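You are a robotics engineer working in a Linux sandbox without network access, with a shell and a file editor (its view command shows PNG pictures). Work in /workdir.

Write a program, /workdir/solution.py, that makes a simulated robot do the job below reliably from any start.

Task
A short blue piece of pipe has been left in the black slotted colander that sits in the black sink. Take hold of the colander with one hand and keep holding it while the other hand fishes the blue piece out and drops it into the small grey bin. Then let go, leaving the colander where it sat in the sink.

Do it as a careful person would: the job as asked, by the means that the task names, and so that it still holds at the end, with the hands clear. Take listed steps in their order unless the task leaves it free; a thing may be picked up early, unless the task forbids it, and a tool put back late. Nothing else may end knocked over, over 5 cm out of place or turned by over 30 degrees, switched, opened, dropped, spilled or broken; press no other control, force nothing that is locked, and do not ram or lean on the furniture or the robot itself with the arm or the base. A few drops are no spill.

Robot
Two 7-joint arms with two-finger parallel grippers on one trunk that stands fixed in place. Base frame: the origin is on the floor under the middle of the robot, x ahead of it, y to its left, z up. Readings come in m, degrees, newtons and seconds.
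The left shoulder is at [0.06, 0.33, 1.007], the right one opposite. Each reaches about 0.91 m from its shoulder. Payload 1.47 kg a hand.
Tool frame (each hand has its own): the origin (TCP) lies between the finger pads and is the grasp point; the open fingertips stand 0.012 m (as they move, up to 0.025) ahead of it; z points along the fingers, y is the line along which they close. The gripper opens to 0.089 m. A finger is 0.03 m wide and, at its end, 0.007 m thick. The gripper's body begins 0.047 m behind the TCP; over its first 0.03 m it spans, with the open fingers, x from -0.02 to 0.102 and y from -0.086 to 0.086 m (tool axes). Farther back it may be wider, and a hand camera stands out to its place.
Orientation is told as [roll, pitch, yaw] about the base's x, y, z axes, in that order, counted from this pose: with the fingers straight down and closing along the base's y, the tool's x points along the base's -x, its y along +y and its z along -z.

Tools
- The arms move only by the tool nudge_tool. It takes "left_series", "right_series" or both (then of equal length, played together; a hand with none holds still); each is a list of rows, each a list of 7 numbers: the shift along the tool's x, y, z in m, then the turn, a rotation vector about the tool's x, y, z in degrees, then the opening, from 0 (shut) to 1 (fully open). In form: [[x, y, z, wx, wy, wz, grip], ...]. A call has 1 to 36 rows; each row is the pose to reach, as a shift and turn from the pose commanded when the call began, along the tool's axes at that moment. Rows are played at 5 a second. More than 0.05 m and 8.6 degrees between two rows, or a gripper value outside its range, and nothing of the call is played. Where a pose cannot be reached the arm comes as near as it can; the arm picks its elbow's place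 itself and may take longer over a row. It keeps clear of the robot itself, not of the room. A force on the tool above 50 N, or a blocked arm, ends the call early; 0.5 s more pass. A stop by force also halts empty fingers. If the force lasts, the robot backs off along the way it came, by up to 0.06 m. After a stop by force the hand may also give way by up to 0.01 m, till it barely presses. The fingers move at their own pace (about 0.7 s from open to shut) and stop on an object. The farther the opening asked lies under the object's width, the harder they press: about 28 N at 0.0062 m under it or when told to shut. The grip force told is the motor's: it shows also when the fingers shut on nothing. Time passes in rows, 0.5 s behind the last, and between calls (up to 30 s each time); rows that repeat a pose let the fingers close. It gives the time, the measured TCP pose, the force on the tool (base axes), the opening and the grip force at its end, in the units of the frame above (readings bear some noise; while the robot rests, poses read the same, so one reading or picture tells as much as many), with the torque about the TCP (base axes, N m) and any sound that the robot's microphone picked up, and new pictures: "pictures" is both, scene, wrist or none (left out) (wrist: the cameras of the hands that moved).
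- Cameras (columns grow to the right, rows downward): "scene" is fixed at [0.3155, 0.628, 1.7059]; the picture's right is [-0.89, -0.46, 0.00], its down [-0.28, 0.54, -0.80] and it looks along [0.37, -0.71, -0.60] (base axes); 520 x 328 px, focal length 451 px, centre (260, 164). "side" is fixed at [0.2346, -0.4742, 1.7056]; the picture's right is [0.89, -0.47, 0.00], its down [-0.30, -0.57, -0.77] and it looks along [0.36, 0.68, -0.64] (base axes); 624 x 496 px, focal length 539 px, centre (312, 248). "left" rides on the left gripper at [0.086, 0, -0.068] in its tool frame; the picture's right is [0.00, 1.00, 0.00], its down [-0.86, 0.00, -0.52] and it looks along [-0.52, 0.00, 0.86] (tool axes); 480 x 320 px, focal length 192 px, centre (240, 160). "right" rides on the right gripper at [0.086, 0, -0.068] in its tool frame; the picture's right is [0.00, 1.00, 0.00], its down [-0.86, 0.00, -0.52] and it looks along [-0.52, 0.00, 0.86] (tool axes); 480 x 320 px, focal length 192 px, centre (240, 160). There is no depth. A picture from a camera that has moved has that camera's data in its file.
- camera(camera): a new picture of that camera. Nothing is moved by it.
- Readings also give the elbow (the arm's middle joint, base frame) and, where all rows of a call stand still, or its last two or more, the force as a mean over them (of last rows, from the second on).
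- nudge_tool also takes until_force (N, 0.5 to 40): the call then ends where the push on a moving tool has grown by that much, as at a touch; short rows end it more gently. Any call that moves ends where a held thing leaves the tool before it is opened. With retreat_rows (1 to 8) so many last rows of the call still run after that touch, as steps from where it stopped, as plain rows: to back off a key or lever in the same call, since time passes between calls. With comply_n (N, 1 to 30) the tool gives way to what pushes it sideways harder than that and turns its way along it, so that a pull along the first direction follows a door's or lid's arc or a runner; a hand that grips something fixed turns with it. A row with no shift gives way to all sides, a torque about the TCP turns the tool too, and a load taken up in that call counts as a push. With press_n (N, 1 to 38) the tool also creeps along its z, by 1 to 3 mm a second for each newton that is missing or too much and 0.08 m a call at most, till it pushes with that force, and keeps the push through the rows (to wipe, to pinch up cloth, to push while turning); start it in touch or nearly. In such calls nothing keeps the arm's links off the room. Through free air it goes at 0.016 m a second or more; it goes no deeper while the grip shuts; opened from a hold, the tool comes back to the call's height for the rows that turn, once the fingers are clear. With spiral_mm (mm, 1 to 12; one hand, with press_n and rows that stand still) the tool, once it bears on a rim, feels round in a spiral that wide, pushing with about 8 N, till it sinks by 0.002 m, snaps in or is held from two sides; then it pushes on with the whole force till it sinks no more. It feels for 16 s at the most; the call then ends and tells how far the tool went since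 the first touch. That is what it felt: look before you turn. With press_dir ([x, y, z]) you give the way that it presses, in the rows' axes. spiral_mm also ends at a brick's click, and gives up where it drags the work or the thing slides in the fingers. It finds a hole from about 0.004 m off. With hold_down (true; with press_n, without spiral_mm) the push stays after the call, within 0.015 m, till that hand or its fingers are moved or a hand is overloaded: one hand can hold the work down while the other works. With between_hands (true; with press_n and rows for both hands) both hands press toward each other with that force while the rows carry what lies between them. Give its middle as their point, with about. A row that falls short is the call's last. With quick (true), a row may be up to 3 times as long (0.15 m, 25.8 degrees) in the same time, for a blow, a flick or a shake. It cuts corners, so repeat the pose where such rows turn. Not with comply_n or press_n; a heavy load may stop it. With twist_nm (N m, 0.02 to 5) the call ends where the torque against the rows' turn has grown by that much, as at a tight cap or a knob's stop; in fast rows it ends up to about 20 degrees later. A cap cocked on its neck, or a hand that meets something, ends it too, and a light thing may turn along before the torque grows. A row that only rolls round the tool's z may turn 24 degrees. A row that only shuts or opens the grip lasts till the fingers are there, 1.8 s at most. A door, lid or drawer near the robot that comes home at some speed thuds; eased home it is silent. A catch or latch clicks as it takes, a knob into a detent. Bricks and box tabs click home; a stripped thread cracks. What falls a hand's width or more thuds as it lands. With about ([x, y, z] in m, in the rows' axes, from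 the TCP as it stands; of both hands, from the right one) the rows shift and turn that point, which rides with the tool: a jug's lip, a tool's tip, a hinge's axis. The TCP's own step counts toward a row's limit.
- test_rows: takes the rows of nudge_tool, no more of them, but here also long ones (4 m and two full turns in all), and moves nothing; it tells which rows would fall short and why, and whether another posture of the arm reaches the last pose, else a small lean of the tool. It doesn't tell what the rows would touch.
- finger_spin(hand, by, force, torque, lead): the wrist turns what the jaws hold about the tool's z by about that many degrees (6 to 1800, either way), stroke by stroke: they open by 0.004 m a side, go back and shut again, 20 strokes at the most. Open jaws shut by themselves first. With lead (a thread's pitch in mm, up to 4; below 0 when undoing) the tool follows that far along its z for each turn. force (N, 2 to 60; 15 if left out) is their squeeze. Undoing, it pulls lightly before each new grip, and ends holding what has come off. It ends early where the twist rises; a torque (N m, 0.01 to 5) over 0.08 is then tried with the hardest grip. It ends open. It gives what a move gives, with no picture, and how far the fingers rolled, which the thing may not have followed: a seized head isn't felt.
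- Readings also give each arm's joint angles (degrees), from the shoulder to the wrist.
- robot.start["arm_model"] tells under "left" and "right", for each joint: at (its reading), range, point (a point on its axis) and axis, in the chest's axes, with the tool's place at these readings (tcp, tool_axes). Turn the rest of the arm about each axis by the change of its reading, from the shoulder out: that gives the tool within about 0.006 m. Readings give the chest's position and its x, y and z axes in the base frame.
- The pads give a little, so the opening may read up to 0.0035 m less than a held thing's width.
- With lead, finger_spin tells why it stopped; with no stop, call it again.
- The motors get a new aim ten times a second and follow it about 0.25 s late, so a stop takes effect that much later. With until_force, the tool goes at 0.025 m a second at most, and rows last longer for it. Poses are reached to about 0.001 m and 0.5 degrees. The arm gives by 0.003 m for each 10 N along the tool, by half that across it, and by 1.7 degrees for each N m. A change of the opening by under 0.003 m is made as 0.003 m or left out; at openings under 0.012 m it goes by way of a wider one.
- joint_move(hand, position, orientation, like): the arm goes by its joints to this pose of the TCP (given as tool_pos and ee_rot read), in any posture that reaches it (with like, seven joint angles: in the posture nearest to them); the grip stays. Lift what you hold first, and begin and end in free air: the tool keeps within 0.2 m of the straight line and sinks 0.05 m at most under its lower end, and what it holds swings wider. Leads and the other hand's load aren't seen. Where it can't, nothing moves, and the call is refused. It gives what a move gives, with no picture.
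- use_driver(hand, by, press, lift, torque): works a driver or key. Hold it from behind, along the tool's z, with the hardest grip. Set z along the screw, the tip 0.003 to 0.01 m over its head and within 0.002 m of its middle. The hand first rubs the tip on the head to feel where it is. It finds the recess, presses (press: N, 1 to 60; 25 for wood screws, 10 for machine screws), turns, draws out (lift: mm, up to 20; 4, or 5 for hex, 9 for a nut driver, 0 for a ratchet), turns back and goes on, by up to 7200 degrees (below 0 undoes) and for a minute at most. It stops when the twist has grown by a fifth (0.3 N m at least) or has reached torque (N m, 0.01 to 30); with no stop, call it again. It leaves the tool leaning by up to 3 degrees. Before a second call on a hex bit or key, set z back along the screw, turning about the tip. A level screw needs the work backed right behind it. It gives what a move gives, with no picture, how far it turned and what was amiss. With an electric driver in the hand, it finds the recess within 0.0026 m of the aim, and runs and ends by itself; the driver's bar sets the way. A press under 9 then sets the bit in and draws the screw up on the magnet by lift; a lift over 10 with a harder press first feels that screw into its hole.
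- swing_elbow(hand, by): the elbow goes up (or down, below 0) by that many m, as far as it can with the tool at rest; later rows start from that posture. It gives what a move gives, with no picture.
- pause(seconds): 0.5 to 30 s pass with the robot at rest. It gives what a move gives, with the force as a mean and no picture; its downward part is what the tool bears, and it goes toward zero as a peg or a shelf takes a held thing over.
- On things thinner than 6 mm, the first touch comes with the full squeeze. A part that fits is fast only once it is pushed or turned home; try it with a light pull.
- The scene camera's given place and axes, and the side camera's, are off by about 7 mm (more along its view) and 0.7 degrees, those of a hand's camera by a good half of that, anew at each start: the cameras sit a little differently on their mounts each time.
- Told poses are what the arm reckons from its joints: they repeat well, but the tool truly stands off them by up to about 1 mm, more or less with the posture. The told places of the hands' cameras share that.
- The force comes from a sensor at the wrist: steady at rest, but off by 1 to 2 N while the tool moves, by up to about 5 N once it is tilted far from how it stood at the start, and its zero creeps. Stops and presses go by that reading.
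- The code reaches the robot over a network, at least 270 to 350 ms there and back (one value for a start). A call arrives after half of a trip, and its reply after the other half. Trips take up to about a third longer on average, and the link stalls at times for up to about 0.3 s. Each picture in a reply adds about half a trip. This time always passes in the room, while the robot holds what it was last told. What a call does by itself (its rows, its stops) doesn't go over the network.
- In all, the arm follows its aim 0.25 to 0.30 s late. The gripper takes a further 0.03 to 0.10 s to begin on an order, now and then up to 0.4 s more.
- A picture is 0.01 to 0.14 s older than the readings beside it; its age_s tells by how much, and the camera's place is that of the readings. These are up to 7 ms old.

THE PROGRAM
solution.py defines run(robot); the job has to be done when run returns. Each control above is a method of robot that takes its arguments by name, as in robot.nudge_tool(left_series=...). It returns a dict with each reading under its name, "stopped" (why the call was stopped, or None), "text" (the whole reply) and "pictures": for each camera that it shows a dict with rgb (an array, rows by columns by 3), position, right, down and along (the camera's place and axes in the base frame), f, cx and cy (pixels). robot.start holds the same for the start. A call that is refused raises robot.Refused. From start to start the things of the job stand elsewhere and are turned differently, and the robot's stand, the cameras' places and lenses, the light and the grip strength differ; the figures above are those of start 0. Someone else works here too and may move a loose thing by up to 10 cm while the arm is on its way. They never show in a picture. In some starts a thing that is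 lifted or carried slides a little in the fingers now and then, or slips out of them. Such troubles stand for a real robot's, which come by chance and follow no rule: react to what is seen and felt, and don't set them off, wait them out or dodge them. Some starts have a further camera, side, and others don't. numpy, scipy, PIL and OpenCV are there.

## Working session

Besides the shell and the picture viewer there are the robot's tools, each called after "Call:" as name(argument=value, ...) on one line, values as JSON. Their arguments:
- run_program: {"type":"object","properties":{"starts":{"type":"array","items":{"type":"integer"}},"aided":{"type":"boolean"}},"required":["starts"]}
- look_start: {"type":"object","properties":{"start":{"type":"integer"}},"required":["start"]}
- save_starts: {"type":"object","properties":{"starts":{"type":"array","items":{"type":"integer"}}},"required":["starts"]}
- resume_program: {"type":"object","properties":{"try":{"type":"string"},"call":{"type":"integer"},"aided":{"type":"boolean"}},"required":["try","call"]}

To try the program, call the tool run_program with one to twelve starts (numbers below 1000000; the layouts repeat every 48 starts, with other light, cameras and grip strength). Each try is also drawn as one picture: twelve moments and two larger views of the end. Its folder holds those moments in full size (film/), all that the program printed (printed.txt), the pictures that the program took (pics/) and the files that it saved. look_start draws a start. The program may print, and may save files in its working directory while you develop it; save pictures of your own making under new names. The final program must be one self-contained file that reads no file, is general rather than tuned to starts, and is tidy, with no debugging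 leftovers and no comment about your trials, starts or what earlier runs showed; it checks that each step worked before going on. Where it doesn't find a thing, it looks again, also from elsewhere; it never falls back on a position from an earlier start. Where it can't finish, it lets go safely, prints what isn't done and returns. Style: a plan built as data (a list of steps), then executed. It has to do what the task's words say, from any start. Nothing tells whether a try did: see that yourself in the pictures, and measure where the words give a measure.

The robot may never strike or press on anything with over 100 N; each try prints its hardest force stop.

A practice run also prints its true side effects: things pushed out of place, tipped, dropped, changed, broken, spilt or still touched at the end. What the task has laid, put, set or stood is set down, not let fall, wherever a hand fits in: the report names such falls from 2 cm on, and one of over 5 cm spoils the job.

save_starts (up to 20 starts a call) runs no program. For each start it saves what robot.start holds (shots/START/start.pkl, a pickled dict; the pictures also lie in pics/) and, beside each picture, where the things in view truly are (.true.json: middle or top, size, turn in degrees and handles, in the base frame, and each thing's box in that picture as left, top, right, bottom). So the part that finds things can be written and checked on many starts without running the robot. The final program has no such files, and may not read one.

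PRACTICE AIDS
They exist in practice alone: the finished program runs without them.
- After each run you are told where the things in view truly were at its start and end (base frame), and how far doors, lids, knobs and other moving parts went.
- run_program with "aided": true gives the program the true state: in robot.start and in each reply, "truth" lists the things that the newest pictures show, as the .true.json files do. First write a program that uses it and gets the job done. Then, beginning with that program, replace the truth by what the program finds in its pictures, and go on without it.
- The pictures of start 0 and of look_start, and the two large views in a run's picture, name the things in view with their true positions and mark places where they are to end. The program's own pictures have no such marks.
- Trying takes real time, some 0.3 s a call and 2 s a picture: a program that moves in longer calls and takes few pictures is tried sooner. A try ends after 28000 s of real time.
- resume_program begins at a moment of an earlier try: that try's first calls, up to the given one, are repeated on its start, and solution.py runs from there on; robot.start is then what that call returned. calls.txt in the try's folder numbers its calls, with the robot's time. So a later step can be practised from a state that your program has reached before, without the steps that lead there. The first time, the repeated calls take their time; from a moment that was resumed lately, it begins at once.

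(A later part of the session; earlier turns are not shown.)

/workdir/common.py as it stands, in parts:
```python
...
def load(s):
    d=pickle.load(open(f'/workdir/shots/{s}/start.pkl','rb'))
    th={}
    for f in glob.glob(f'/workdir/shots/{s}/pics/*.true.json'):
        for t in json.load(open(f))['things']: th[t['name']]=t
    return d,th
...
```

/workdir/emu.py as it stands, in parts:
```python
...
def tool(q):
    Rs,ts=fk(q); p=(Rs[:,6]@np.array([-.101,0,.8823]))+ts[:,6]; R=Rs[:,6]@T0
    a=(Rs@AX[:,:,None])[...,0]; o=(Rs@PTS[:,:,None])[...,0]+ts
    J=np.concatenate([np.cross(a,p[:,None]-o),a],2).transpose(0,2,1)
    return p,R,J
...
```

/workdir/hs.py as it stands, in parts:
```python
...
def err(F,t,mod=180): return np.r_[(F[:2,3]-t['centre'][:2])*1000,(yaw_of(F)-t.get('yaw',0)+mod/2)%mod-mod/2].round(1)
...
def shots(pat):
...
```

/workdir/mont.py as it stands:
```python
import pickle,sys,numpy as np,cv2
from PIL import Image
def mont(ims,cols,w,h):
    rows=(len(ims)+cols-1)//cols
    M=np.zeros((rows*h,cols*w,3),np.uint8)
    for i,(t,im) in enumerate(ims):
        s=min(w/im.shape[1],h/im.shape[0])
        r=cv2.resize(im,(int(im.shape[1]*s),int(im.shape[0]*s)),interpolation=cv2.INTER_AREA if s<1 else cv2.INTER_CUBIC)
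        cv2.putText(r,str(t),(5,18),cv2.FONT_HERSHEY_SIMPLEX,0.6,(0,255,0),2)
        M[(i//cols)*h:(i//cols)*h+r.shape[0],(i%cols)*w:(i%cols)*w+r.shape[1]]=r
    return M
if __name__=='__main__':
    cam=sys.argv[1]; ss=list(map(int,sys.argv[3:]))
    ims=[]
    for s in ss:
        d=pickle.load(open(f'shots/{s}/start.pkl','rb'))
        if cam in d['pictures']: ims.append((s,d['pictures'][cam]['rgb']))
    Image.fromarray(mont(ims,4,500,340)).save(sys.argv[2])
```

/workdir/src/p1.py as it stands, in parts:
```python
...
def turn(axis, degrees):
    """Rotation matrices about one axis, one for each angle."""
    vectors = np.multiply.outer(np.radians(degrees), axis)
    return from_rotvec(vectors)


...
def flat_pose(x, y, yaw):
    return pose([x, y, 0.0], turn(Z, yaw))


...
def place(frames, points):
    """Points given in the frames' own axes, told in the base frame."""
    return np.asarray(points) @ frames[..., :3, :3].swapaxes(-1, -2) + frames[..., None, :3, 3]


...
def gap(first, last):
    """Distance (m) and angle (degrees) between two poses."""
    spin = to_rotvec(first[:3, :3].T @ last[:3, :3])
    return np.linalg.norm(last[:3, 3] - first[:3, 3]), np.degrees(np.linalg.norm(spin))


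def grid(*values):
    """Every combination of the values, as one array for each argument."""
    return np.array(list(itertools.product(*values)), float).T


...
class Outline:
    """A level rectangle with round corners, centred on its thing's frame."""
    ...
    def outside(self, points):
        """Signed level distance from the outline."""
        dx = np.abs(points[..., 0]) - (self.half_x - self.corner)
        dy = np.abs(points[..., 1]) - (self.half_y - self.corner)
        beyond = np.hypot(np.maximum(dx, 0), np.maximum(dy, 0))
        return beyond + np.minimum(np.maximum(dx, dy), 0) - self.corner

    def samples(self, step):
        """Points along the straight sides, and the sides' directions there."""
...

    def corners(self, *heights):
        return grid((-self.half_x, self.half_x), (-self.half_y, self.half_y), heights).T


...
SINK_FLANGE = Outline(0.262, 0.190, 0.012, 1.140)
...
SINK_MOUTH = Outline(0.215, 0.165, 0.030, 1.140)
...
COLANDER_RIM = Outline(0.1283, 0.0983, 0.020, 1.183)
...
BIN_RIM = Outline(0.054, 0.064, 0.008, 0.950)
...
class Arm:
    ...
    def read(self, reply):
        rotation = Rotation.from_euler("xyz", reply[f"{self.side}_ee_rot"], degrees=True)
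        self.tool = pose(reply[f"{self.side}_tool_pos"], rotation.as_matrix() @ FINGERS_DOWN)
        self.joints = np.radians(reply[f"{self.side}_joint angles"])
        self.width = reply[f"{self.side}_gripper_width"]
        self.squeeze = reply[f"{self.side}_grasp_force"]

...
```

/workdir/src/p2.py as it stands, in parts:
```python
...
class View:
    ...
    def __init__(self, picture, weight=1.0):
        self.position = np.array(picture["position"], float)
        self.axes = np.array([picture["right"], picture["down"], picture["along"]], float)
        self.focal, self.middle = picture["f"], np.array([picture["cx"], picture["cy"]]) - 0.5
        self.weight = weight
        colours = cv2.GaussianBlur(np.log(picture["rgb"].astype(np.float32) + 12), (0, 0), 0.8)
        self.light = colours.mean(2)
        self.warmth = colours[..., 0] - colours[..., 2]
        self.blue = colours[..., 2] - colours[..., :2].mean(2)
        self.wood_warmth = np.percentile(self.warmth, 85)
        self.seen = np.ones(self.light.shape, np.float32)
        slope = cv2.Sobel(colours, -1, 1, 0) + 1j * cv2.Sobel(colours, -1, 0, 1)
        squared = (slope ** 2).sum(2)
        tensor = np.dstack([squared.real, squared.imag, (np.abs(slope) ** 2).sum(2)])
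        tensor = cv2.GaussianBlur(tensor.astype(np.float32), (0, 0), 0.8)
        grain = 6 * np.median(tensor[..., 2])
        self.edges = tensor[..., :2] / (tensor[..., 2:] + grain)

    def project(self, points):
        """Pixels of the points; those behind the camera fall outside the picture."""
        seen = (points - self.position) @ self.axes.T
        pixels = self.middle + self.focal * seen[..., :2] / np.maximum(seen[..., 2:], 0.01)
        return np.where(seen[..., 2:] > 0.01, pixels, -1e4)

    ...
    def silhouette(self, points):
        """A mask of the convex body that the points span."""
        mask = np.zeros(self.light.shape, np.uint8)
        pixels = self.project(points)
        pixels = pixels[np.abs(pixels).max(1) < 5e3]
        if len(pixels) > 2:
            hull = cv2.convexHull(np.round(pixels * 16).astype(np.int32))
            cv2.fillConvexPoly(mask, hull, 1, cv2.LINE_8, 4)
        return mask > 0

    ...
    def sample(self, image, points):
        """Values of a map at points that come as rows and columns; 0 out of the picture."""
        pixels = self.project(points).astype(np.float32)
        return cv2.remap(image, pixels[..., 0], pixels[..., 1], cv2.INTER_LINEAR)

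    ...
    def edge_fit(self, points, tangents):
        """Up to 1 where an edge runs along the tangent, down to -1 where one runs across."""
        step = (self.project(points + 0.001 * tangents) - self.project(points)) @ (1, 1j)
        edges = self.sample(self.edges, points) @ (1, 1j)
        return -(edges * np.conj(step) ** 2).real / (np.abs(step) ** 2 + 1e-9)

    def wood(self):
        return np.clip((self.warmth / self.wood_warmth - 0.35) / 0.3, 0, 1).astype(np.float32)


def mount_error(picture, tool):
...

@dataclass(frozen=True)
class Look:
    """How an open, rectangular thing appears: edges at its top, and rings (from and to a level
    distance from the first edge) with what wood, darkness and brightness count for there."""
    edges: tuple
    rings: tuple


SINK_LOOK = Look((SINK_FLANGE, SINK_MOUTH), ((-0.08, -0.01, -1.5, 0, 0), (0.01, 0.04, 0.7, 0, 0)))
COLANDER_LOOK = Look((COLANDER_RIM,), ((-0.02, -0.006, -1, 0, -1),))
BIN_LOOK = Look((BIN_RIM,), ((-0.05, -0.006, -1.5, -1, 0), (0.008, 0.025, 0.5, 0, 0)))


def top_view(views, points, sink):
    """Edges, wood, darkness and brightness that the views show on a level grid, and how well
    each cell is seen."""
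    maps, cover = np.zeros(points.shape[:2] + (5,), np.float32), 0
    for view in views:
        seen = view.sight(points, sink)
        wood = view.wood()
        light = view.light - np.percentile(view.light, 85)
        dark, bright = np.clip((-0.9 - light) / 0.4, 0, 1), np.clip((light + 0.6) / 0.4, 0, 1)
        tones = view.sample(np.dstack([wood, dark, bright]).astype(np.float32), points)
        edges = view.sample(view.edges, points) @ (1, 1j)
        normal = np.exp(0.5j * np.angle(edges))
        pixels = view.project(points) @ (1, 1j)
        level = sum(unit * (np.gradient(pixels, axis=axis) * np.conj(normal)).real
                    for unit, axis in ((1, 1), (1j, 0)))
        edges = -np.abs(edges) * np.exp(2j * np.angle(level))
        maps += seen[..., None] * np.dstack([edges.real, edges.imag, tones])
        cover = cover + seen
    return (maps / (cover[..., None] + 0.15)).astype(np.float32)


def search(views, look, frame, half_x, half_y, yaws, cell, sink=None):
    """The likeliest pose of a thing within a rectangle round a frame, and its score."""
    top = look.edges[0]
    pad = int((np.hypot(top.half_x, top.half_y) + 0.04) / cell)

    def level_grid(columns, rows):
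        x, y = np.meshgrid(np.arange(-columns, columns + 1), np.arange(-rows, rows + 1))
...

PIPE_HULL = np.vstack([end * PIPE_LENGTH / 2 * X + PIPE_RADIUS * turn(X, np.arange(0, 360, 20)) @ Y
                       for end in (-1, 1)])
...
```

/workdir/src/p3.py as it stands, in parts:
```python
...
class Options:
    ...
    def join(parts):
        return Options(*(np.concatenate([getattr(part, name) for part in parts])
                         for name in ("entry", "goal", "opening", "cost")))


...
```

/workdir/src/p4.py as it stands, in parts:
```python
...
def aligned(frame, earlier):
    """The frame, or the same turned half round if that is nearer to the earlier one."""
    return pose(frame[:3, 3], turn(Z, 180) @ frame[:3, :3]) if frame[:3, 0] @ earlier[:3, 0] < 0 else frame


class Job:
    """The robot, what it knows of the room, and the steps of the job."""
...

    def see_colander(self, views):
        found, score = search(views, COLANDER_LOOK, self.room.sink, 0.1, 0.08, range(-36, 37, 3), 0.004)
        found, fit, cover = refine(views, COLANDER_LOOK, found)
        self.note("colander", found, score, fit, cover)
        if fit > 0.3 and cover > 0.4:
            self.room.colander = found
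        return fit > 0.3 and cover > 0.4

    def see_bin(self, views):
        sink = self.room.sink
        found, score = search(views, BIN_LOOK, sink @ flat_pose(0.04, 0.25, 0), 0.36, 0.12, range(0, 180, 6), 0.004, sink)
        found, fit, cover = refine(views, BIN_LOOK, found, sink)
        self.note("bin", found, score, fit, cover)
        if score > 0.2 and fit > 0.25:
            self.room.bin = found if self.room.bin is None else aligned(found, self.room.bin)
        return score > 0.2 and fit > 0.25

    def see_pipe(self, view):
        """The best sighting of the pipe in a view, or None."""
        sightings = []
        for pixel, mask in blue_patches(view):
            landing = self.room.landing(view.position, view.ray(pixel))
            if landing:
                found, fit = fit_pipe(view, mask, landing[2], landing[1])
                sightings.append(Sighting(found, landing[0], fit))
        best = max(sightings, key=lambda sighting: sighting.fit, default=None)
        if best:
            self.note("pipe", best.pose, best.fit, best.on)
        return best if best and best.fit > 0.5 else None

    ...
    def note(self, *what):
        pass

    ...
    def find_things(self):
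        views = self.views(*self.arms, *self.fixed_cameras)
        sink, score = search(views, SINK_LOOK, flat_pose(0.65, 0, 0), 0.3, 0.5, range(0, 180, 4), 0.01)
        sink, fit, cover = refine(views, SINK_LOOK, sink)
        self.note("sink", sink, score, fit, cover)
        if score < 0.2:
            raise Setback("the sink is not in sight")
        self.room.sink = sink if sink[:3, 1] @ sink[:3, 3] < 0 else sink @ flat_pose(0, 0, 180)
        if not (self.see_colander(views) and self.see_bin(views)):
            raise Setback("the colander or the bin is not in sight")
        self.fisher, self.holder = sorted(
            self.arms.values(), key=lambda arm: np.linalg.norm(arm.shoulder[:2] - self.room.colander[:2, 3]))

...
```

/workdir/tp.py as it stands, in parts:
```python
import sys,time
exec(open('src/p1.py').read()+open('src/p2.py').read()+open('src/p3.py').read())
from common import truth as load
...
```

```bash
cd /workdir && python - <<'EOF'
s=open('src/p2.py').read()
a=s.index('@dataclass(frozen=True)\nclass Look'); b=s.index('PIPE_HULL =')
s=s[:a]+'''@dataclass(frozen=True)
class Look:
    """How an open, rectangular thing appears: the edges at its top, and rings (from and to a
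    level distance from the first edge) with what wood, darkness and brightness count for there.
    It is sought on a grid of the given cell size."""
    edges: tuple
    rings: tuple
    cell: float


SINK_LOOK = Look((SINK_FLANGE, SINK_MOUTH), ((-0.08, -0.01, -1.5, 0, 0), (0.01, 0.04, 0.7, 0, 0)), 0.01)
COLANDER_LOOK = Look((COLANDER_RIM.grown(0.0017), COLANDER_RIM.grown(-0.0017)), ((-0.02, -0.006, -1, 0, -0.5),), 0.004)
BIN_LOOK = Look((BIN_RIM.grown(0.001), BIN_RIM.grown(-0.0015)),
                ((-0.05, -0.006, -1.5, -1, 0), (0.008, 0.025, 0.5, 0, 0)), 0.004)


def top_view(views, points, sink):
    """Edges (two maps), wood, darkness and brightness that the views show on a level grid."""
    maps, cover = 0, 0
    for view in views:
        sight = view.sight(points, sink)
        edges = view.sample(view.edges, points) @ (1, 1j)
        normal = np.exp(0.5j * np.angle(edges))
        pixels = view.project(points) @ (1, 1j)
        level = sum(unit * (np.gradient(pixels, axis=axis) * np.conj(normal)).real
                    for unit, axis in ((1, 1), (1j, 0)))
        edges = -np.abs(edges) * np.exp(2j * np.angle(level))
        maps = maps + sight[..., None] * np.dstack([edges.real, edges.imag, view.sample(view.tones, points)])
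        cover = cover + sight
    return (maps / (cover[..., None] + 0.15)).astype(np.float32)


def search(views, look, frame, half_x, half_y, yaws, sink):
    """For each yaw, the score and pose of the likeliest place within a rectangle round a frame."""
    top, cell = look.edges[0], look.cell
    pad = int((np.hypot(top.half_x, top.half_y) + 0.04) / cell)

    def level_grid(columns, rows):
        x, y = np.meshgrid(np.arange(-columns, columns + 1), np.arange(-rows, rows + 1))
        return np.dstack([x * cell, y * cell, np.full(x.shape, top.z)])

    area = level_grid(int(half_x / cell) + pad, int(half_y / cell) + pad)
    maps, patch = top_view(views, place(frame, area), sink), level_grid(pad, pad)
    for yaw in yaws:
        own = patch @ turn(Z, yaw)
        template = np.zeros(patch.shape[:2] + (5,), np.float32)
        line = sum(np.exp(-(edge.outside(own) / cell) ** 2) for edge in look.edges)
        lengthwise = np.abs(own[..., 1]) - top.half_y > np.abs(own[..., 0]) - top.half_x
        line = np.where(lengthwise, line, -line) / line.sum() * np.exp(2j * np.radians(yaw))
        template[..., 0], template[..., 1] = line.real, line.imag
        for start, end, *worth in look.rings:
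            ring = (start < top.outside(own)) & (top.outside(own) < end)
            template[ring, 2:] = np.array(worth) / ring.sum()
        scores = sum(cv2.matchTemplate(maps[..., i], template[..., i], cv2.TM_CCORR) for i in range(5))
        for _ in range(2):
            row, column = np.unravel_index(scores.argmax(), scores.shape)
            yield scores[row, column], frame @ flat_pose(*area[row + pad, column + pad, :2], yaw)
            cv2.circle(scores, (int(column), int(row)), 4, -9.0, -1)


def refine(views, look, frame, sink):
    """The nearby pose whose edges fit the views best, and how well they fit."""
    points, tangents = (np.vstack(a) for a in zip(*(edge.samples(look.cell) for edge in look.edges)))
    sights = np.array([view.sight(place(frame, points)[None], sink) for view in views])
    sights /= (sights.sum(0) + 0.15) * len(points)

    def moved(step):
        return frame @ flat_pose(*step[:2] * look.cell / 2, step[2])

    def misfit(step):
        trial = moved(step)
        return -sum((view.edge_fit(place(trial, points)[None], tangents @ trial[:3, :3].T) * sight).sum()
                    for view, sight in zip(views, sights))

    start = min(grid(*[(-1.5, 0, 1.5)] * 3).T, key=misfit)
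    result = minimize(misfit, start, method="Nelder-Mead",
                      options={"initial_simplex": start + 0.7 * np.eye(4, 3), "xatol": 0.1, "fatol": 0.003})
    return moved(result.x), -result.fun


def locate(views, look, frame, half_x, half_y, yaws, sink=None):
    """The pose of a thing near a frame, and how well the views bear it out."""
    guesses = []
    for score, guess in sorted(search(views, look, frame, half_x, half_y, yaws, sink), key=lambda g: -g[0]):
        apart = [gap(guess, other) for _, other in guesses]
        if len(guesses) < 4 and all(shift > 3 * look.cell or 15 < angle < 165 for shift, angle in apart):
            guesses.append((score, guess))
    fits = [(score, *refine(views, look, guess, sink)) for score, guess in guesses]
    LAST[:] = sorted([(score + fit, score, fit) for score, _, fit in fits], reverse=True)
    return max(((found, score + fit) for score, found, fit in fits), key=lambda each: each[1])


LAST = []


'''+s[b:]
s=s.replace('''        self.light = colours.mean(2)
        self.warmth = colours[..., 0] - colours[..., 2]
        self.blue = colours[..., 2] - colours[..., :2].mean(2)
        self.wood_warmth = np.percentile(self.warmth, 85)
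        self.seen = np.ones(self.light.shape, np.float32)
''','''        self.blue = colours[..., 2] - colours[..., :2].mean(2)
        self.seen = np.ones(self.blue.shape, np.float32)
        light, warmth = colours.mean(2), colours[..., 0] - colours[..., 2]
        light -= np.percentile(light, 85)
        wood = (warmth / max(np.percentile(warmth, 85), 0.45) - 0.35) / 0.3
        self.tones = np.dstack([wood, (-0.9 - light) / 0.4, (light + 0.6) / 0.4]).clip(0, 1).astype(np.float32)
''')
s=s.replace('''
    def wood(self):
        return np.clip((self.warmth / self.wood_warmth - 0.35) / 0.3, 0, 1).astype(np.float32)
''','')
s=s.replace("np.zeros(self.light.shape, np.uint8)","np.zeros(self.seen.shape, np.uint8)")
open('src/p2.py','w').write(s)
s=open('src/p1.py').read()
s=s.replace('''    def corners(self, *heights):
        return grid((-self.half_x, self.half_x), (-self.half_y, self.half_y), heights).T
''','''    def grown(self, by):
        return Outline(self.half_x + by, self.half_y + by, self.corner + by, self.z)
''')
open('src/p1.py','w').write(s)
s=open('src/p4.py').read()
a=s.index('    def see_colander'); b=s.index('    def see_pipe')
s=s[:a]+'''    def see_colander(self, views):
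        found, score = locate(views, COLANDER_LOOK, self.room.sink, 0.1, 0.07, range(-30, 31, 3))
        self.note("colander", found, score)
        if score > 0.4:
            self.room.colander = found
        return score > 0.4

    def see_bin(self, views):
        sink = self.room.sink
        found, score = locate(views, BIN_LOOK, sink @ flat_pose(0.04, 0.25, 0), 0.36, 0.12, range(0, 180, 6), sink)
        self.note("bin", found, score)
        if score > 0.5:
            self.room.bin = found if self.room.bin is None else aligned(found, self.room.bin)
        return score > 0.5

'''+s[b:]
s=s.replace('''        sink, score = search(views, SINK_LOOK, flat_pose(0.65, 0, 0), 0.3, 0.5, range(0, 180, 4), 0.01)
        sink, fit, cover = refine(views, SINK_LOOK, sink)
        self.note("sink", sink, score, fit, cover)
        if score < 0.2:''','''        sink, score = locate(views, SINK_LOOK, flat_pose(0.65, 0, 0), 0.3, 0.5, range(0, 180, 4))
        self.note("sink", sink, score)
        if score < 0.4:''')
open('src/p4.py','w').write(s)
EOF
cat > t3.py <<'EOF'
# start pictures through the job's own finder
from hs import *
class F2:
    def __init__(s,d): s.start=d
    def camera(s,camera): return s.start
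for s in map(int,sys.argv[1:]):
    d,th=load(s); job=Job(F2(d)); out=[]
    job.note=lambda n,F,sc: out.append('%s %s %.2f/%.2f'%(n,err(F,th[{'sink':'flanged sink','colander':'sink colander','bin':'parts bin'}[n]]),sc,LAST[1][0]))
    t=time.time()
    try: job.find_things()
    except Setback as e: out.append(str(e))
    print(s,' | '.join(out),'t %.1f'%(time.time()-t))
EOF
cat > t2.py <<'EOF'
from hs import *
last=None
for tag,job,c,mk,th,rgb in shots(sys.argv[1]):
    if c not in job.arms or int(tag.split(':')[1])<5: continue
    v=mk(); a=job.arms[c]; N=[]; job.note=lambda *w: N.append(w)
    if a.tool[2,3]<1.06:
        job.see_bin([v]); w=N[-1]; print('bin','%.2f/%.2f'%(w[2],LAST[1][0]),err(w[1],th['parts bin']),tag)
    elif a.tool[2,3]>1.2 and a.width<.035:
        job.see_colander([v,last]); w=N[-1]; print('colboth','%.2f/%.2f'%(w[2],LAST[1][0]),err(w[1],th['sink colander']),tag)
    elif a.tool[2,3]>1.25:
        job.see_colander([v]); w=N[-1]; print('col','%.2f/%.2f'%(w[2],LAST[1][0]),err(w[1],th['sink colander']),tag)
    last=v
EOF
python t3.py $(seq 0 47) > o1.txt & python t2.py 'runs/008*' | sort > o2.txt; wait; sed 's/  */ /g' o1.txt; awk 'NR%2' o2.txt
```

```text
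0 sink [3.8 2.1 0.3] 0.91/0.69 | colander [4. 1.5 0.6] 1.16/0.91 | bin [ 3.1 0.2 -0.3] 1.30/1.09 t 0.8
1 sink [ 8.3 -2.4 0.3] 0.88/0.54 | colander [ 0.3 -5.2 0.1] 0.88/0.70 | bin [ 2.3 -2.7 -0.5] 1.22/0.95 t 0.7
2 sink [0.6 1.3 0.1] 0.75/0.50 | colander [ 1.1 0.5 -0.1] 0.86/0.68 | bin [ 4.6 -3.1 -0.2] 1.24/0.95 t 0.8
3 sink [-1.1 2. -0.2] 0.91/0.65 | colander [-1.7 1.9 -0.1] 0.85/0.67 | bin [ 0.4 -1.8 -0.3] 1.16/0.84 t 0.5
4 sink [ 0.4 -1.3 0.3] 1.07/0.77 | colander [ 0.2 -0.6 0.1] 1.20/0.76 | bin [-0.9 -1.6 -0.3] 1.30/1.01 t 0.7
5 sink [-4.9 -0.6 -0.5] 0.89/0.68 | colander [-7.2 0.7 -0.1] 1.10/0.93 | bin [-0.5 -3.6 0.3] 1.28/0.93 t 0.6
6 sink [ 4.6 -1.7 0.6] 0.94/0.66 | colander [ 6.7 -1.5 0.3] 1.14/0.94 | bin [ 4.9 -2.9 0.8] 1.04/0.77 t 0.6
7 sink [-2. 0.2 0.1] 0.94/0.62 | colander [-1.1 2.2 1.4] 1.14/0.92 | bin [ 2.1 -1.1 0.4] 1.10/0.78 t 0.6
8 sink [-1.4 -2. 0.2] 1.05/0.74 | colander [-1.5 -4. 0. ] 1.43/1.20 | bin [ 0.1 -3.7 -0.7] 1.26/1.02 t 0.6
9 sink [-1.1 0.5 -0.4] 1.02/0.70 | colander [-2.3 0.3 -0.2] 1.13/0.86 | bin [-1.5 -0.3 -0.2] 1.05/0.81 t 0.7
10 sink [ 0.3 -0.8 0.1] 1.11/0.80 | colander [-2.5 -0.6 -0.4] 1.28/1.02 | bin [ 1. -2.7 0.2] 1.17/1.00 t 0.6
11 sink [-5. 0.7 -0.5] 0.81/0.55 | colander [-5.5 -0.4 0.1] 0.62/0.53 | bin [-2. 0.7 -0. ] 1.27/0.97 t 0.7
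12 sink [-4.8 0. -0.3] 0.96/0.71 | colander [-4.8 0.1 0.1] 0.95/0.72 | bin [-1.5 -0.3 -0.4] 1.36/1.15 t 0.6
13 sink [-1.7 -2.5 0.3] 0.83/0.60 | colander [-0.6 2.2 1.5] 0.82/0.59 | bin [-1.7 -2.6 0.4] 1.22/0.94 t 0.7
14 sink [1.3 0.9 0.2] 0.84/0.58 | colander [2.6 0.5 0.2] 1.06/0.90 | bin [-2.4 -1. -0.6] 1.09/0.74 t 0.7
15 sink [2.9 3.7 0.2] 0.94/0.73 | colander [2.9 2.3 0.7] 1.15/0.96 | bin [-3.4 -0.1 -0.2] 1.15/0.89 t 0.6
16 sink [-5.4 -1.4 -0.3] 1.00/0.75 | colander [-3.5 -1. -0.9] 1.15/0.94 | bin [-1.2 -0.3 0.5] 1.22/0.89 t 0.7
17 sink [ 2. -1.3 -0.1] 0.99/0.70 | colander [-2.1 -1. -0.1] 1.27/1.01 | bin [ 1.4 -2.7 -0.1] 1.25/0.96 t 0.6
18 sink [ 0.9 -0.7 -0.1] 1.02/0.59 | colander [-1.6 -1.9 -0.3] 1.11/0.90 | bin [-0.3 -3.1 0. ] 1.14/0.71 t 0.6
19 sink [-2.1 1.4 0.3] 1.09/0.80 | colander [-2.1 0.6 0.1] 1.33/0.96 | bin [0.3 1.7 0.4] 1.40/1.09 t 0.7
20 sink [-0.1 -2.9 0. ] 0.95/0.63 | colander [-1.7 -1.9 -0.8] 1.04/0.88 | bin [-0.2 -1. 0. ] 1.17/0.95 t 0.7
21 sink [0.5 0.1 0.6] 0.80/0.64 | colander [2.5 2.9 0.2] 0.98/0.84 | bin [-5.1 -0.3 -0.2] 1.23/0.95 t 0.7
22 sink [-0.3 0.5 0. ] 0.86/0.66 | colander [ 0.9 3. -0.3] 0.96/0.76 | bin [ 0.2 0.2 -0.8] 1.40/1.12 t 0.6
23 sink [-2.7 0.1 -0.4] 0.87/0.62 | colander [-1.2 1.3 0.8] 1.00/0.83 | bin [2.9 0.2 0.3] 1.35/0.99 t 0.7
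24 sink [-0.9 -0.4 0.1] 0.75/0.52 | colander [-1.4 0.1 0.4] 0.96/0.74 | bin [ 2.4 -0.9 0.5] 1.31/1.06 t 0.7
25 sink [ 4.5 -2.3 0.5] 1.02/0.67 | colander [ 4.7 -1.4 0.9] 1.25/0.92 | bin [ 2.1 -0.5 0.3] 1.16/0.76 t 0.7
26 sink [ 4.7 -0.1 -0. ] 0.91/0.64 | colander [ 6.4 -1.9 -0.3] 0.92/0.63 | bin [ 2.2 -1.3 0. ] 1.17/0.92 t 0.7
27 sink [ 1.2 -2.2 0.6] 0.94/0.65 | colander [ 1.5 2.4 -0.4] 1.18/0.83 | bin [ 0.7 -1. 0.4] 1.28/1.01 t 0.7
28 sink [ 1.1 -1.7 -0.1] 0.97/0.70 | colander [-1.2 -2.5 0.3] 1.16/0.85 | bin [-0.4 -0.7 0.4] 1.23/0.93 t 0.7
29 sink [-4.9 0.2 -0.3] 0.75/0.55 | colander [-5.3 -0.3 -0.6] 1.21/0.90 | bin [-1.3 -1. 0.8] 1.10/0.92 t 0.7
30 sink [-1.4 1.1 -0.6] 1.02/0.71 | colander [2.9 0.2 0.4] 1.19/0.93 | bin [-0.2 -1. -0.4] 1.22/0.93 t 0.7
31 sink [-1.1 0.7 0.1] 0.85/0.68 | colander [-8. 1.3 -1.2] 0.83/0.71 | bin [ 0.9 -1.3 0.1] 1.19/0.97 t 0.7
32 sink [-3. 1.2 0.1] 0.83/0.57 | colander [13.3 -8.4 -0.2] 0.52/0.49 | bin [-1. -0.6 -0.5] 1.26/0.96 t 0.6
33 sink [-1.3 -1.6 0. ] 1.09/0.84 | colander [-4. -0.8 0.3] 1.19/0.98 | bin [ 2.3 -0.9 -0. ] 1.28/1.03 t 0.7
34 sink [ 0.1 -0.4 -0.3] 1.01/0.76 | colander [ 2.3 -2.2 -0.4] 1.14/0.92 | bin [-0.1 -0.1 0.2] 1.37/1.15 t 0.7
35 sink [-1.8 1. -0.1] 0.78/0.59 | colander [ 0.6 -1.1 0.5] 1.05/0.86 | bin [ 0.3 -1.2 -0.8] 1.30/1.11 t 0.7
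36 sink [-0.9 -4.9 0.3] 0.99/0.71 | colander [-5.5 -2.4 0.3] 1.27/1.05 | bin [ 1. -2.4 0.4] 1.25/1.03 t 0.7
37 sink [1.9 2.8 0.2] 1.18/0.86 | colander [2.2 1.9 0.1] 1.34/1.02 | bin [2.3 0.5 0.8] 1.21/0.91 t 0.7
38 sink [-4.5 -1.9 0.4] 1.03/0.72 | colander [-3.8 -0.2 1.4] 1.06/0.87 | bin [-3.4 -2.9 0.6] 1.30/0.97 t 0.7
39 sink [-2.2 0.3 0.5] 0.88/0.64 | colander [10. 3.6 0.3] 0.77/0.67 | bin [ 0.3 0.5 -0.9] 1.09/0.96 t 0.7
40 sink [ 2.7 -1.1 0.7] 0.71/0.48 | colander [0.5 2.4 0.5] 0.70/0.52 | bin [-0.2 0. -0.2] 1.30/1.02 t 0.6
41 sink [-0. -3. -0.3] 1.17/0.86 | colander [-2.9 -1.6 -0.4] 1.35/1.07 | bin [ 0.5 -1.5 -0.4] 1.31/0.97 t 0.7
42 sink [-2.4 0.8 -0.7] 0.90/0.67 | colander [ 4. 0.3 -0.1] 0.99/0.81 | bin [-0.7 -2.9 -0.3] 1.31/0.80 t 0.7
43 sink [-2.6 -3.1 -0.5] 1.04/0.75 | colander [-3.7 -3.3 0.1] 1.18/1.03 | bin [-0.4 0.9 -0.6] 1.14/0.60 t 0.7
44 sink [-0.4 -5.7 -0.4] 1.02/0.79 | colander [ 0.9 -8. -0.3] 0.72/0.57 | bin [ 1.2 -2.4 -0. ] 1.17/0.98 t 0.7
45 sink [-1.7 -1.7 0.2] 0.92/0.62 | colander [-2.1 -0.9 -0.4] 1.19/0.92 | bin [-1.9 -0.4 -0.5] 1.21/1.01 t 0.7
46 sink [-3.8 -2.5 0.1] 0.93/0.65 | colander [ 1.5 -2.7 0. ] 0.76/0.58 | bin [-3.6 -6. 0.5] 1.17/0.89 t 0.7
47 sink [-2.9 0.1 -0. ] 0.89/0.67 | colander [-1.7 -0.2 0. ] 1.20/1.01 | bin [-3. 0. -0.6] 1.17/0.93 t 0.7
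bin 0.74/0.66 [ -4.  -18.1  -0.1] 008_start5:25:right
bin 0.84/0.43 [-1.9 -3.5 -0.1] 008_start5:39:right
bin 0.84/0.44 [-2.  -3.5 -0.1] 008_start5:40:right
bin 0.87/0.77 [ 2.   0.8 -0.2] 008_start0:27:left
bin 0.91/0.48 [-2.  -3.3 -0.2] 008_start5:28:right
bin 0.92/0.64 [ 0.8 -0.2 -0.3] 008_start44:27:left
bin 0.94/0.50 [-0.7 -1.9  0.2] 008_start2:37:right
bin 0.94/0.50 [-0.7 -2.   0.3] 008_start2:36:right
bin 0.99/0.75 [-0.2 -0.9 -0. ] 008_start6:32:right
bin 1.04/0.72 [2.  0.3 0.6] 008_start4:28:right
bin 1.09/0.84 [-0.2 -1.4  0.1] 008_start2:30:right
bin 1.11/0.79 [ 1.8  0.9 -0.3] 008_start0:34:left
bin 1.12/0.83 [ 0.6 -2.5 -0.2] 008_start1:28:right
bin 1.13/0.80 [ 1.8  1.1 -0.2] 008_start0:33:left
bin 1.14/0.80 [ 1.8  1.1 -0.3] 008_start0:35:left
bin 1.22/0.65 [ 2.3 -0.6  0.1] 008_start4:34:right
col 0.29/0.25 [2.2 1.7 0.7] 008_start21:29:right
col 0.29/0.25 [2.3 1.6 0.7] 008_start21:32:right
col 0.69/0.51 [-1.1 -5.8  1.1] 008_start5:15:right
col 0.73/0.54 [-0.9 -3.4  0.5] 008_start40:15:left
col 0.77/0.56 [-4.1 -0.5  0. ] 008_start40:10:left
col 0.79/0.60 [-1.5 -0.   0.9] 008_start6:15:right
col 0.81/0.58 [1.3 0.3 0.4] 008_start7:17:right
col 0.83/0.58 [2.3 1.9 0.4] 008_start21:8:right
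col 0.84/0.66 [ 0.9 -1.5  1.1] 008_start8:15:right
col 0.87/0.59 [-2.5 -1.1  0.7] 008_start0:10:left
col 0.87/0.63 [-3.  -3.3  0.8] 008_start44:15:left
col 0.88/0.57 [-4.5 -0.2 -0.2] 008_start40:7:left
col 0.89/0.56 [2.3 2.9 0.3] 008_start21:12:right
col 0.91/0.64 [-0.9  1.3  0.5] 008_start3:11:right
col 0.93/0.67 [-2.9 -2.4 -0.1] 008_start44:10:left
col 0.94/0.66 [-0.9  0.8  0.3] 008_start3:7:right
col 0.95/0.67 [ 1.5  3.3 -0.1] 008_start4:8:right
col 0.97/0.67 [-3.2 -3.2 -0.2] 008_start1:12:right
col 1.03/0.76 [-3.5 -3.2 -0. ] 008_start1:8:right
col 1.04/0.79 [-3.9  2.1  0.2] 008_start2:17:right
col 1.07/0.69 [-3.  -2.4 -0.2] 008_start44:7:left
col 1.08/0.75 [-0.5 -3.9  1. ] 008_start40:36:right
col 1.14/0.87 [-2.9  2.4 -0. ] 008_start2:8:right
colboth 0.74/0.56 [ 1.3  0.6 -0.1] 008_start7:13:left
colboth 0.87/0.69 [1.3 2.8 0.5] 008_start21:13:left
colboth 0.96/0.78 [-1.  -5.  -0.3] 008_start5:11:left
colboth 1.04/0.84 [0.1 0.1 0.2] 008_start6:11:left
colboth 1.14/0.87 [-0.4 -3.2 -0.4] 008_start1:13:left
colboth 1.22/0.87 [-0.3  0.4  0.1] 008_start3:12:left
```

```bash
cd /workdir && cat > t4.py <<'EOF'
from hs import *
ims=[]
for tag,job,c,mk,th,rgb in shots('runs/008_start[05]'):
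    if tag in('008_start5:25:right','008_start0:27:left'):
        v=mk(); F=job.room.bin.copy(); job.see_bin([v]); im=cv2.resize(rgb,None,fx=2,fy=2); im2=im.copy()
        for fr,col in((F,(0,255,0)),(job.room.bin,(255,0,0))):
            for p in v.project(place(fr,BIN_RIM.samples(.005)[0])): cv2.circle(im2,tuple((p*2+.5).round().astype(int)),1,col,-1)
        e=(np.hypot(v.edges[...,0],v.edges[...,1])*v.seen*255).astype(np.uint8)
        ims+=[(tag,im2),('e',np.dstack([e]*3))]
Image.fromarray(mont(ims,2,960,640)).save('view/a.png')
EOF
python t4.py
```

```text
(no output)
```

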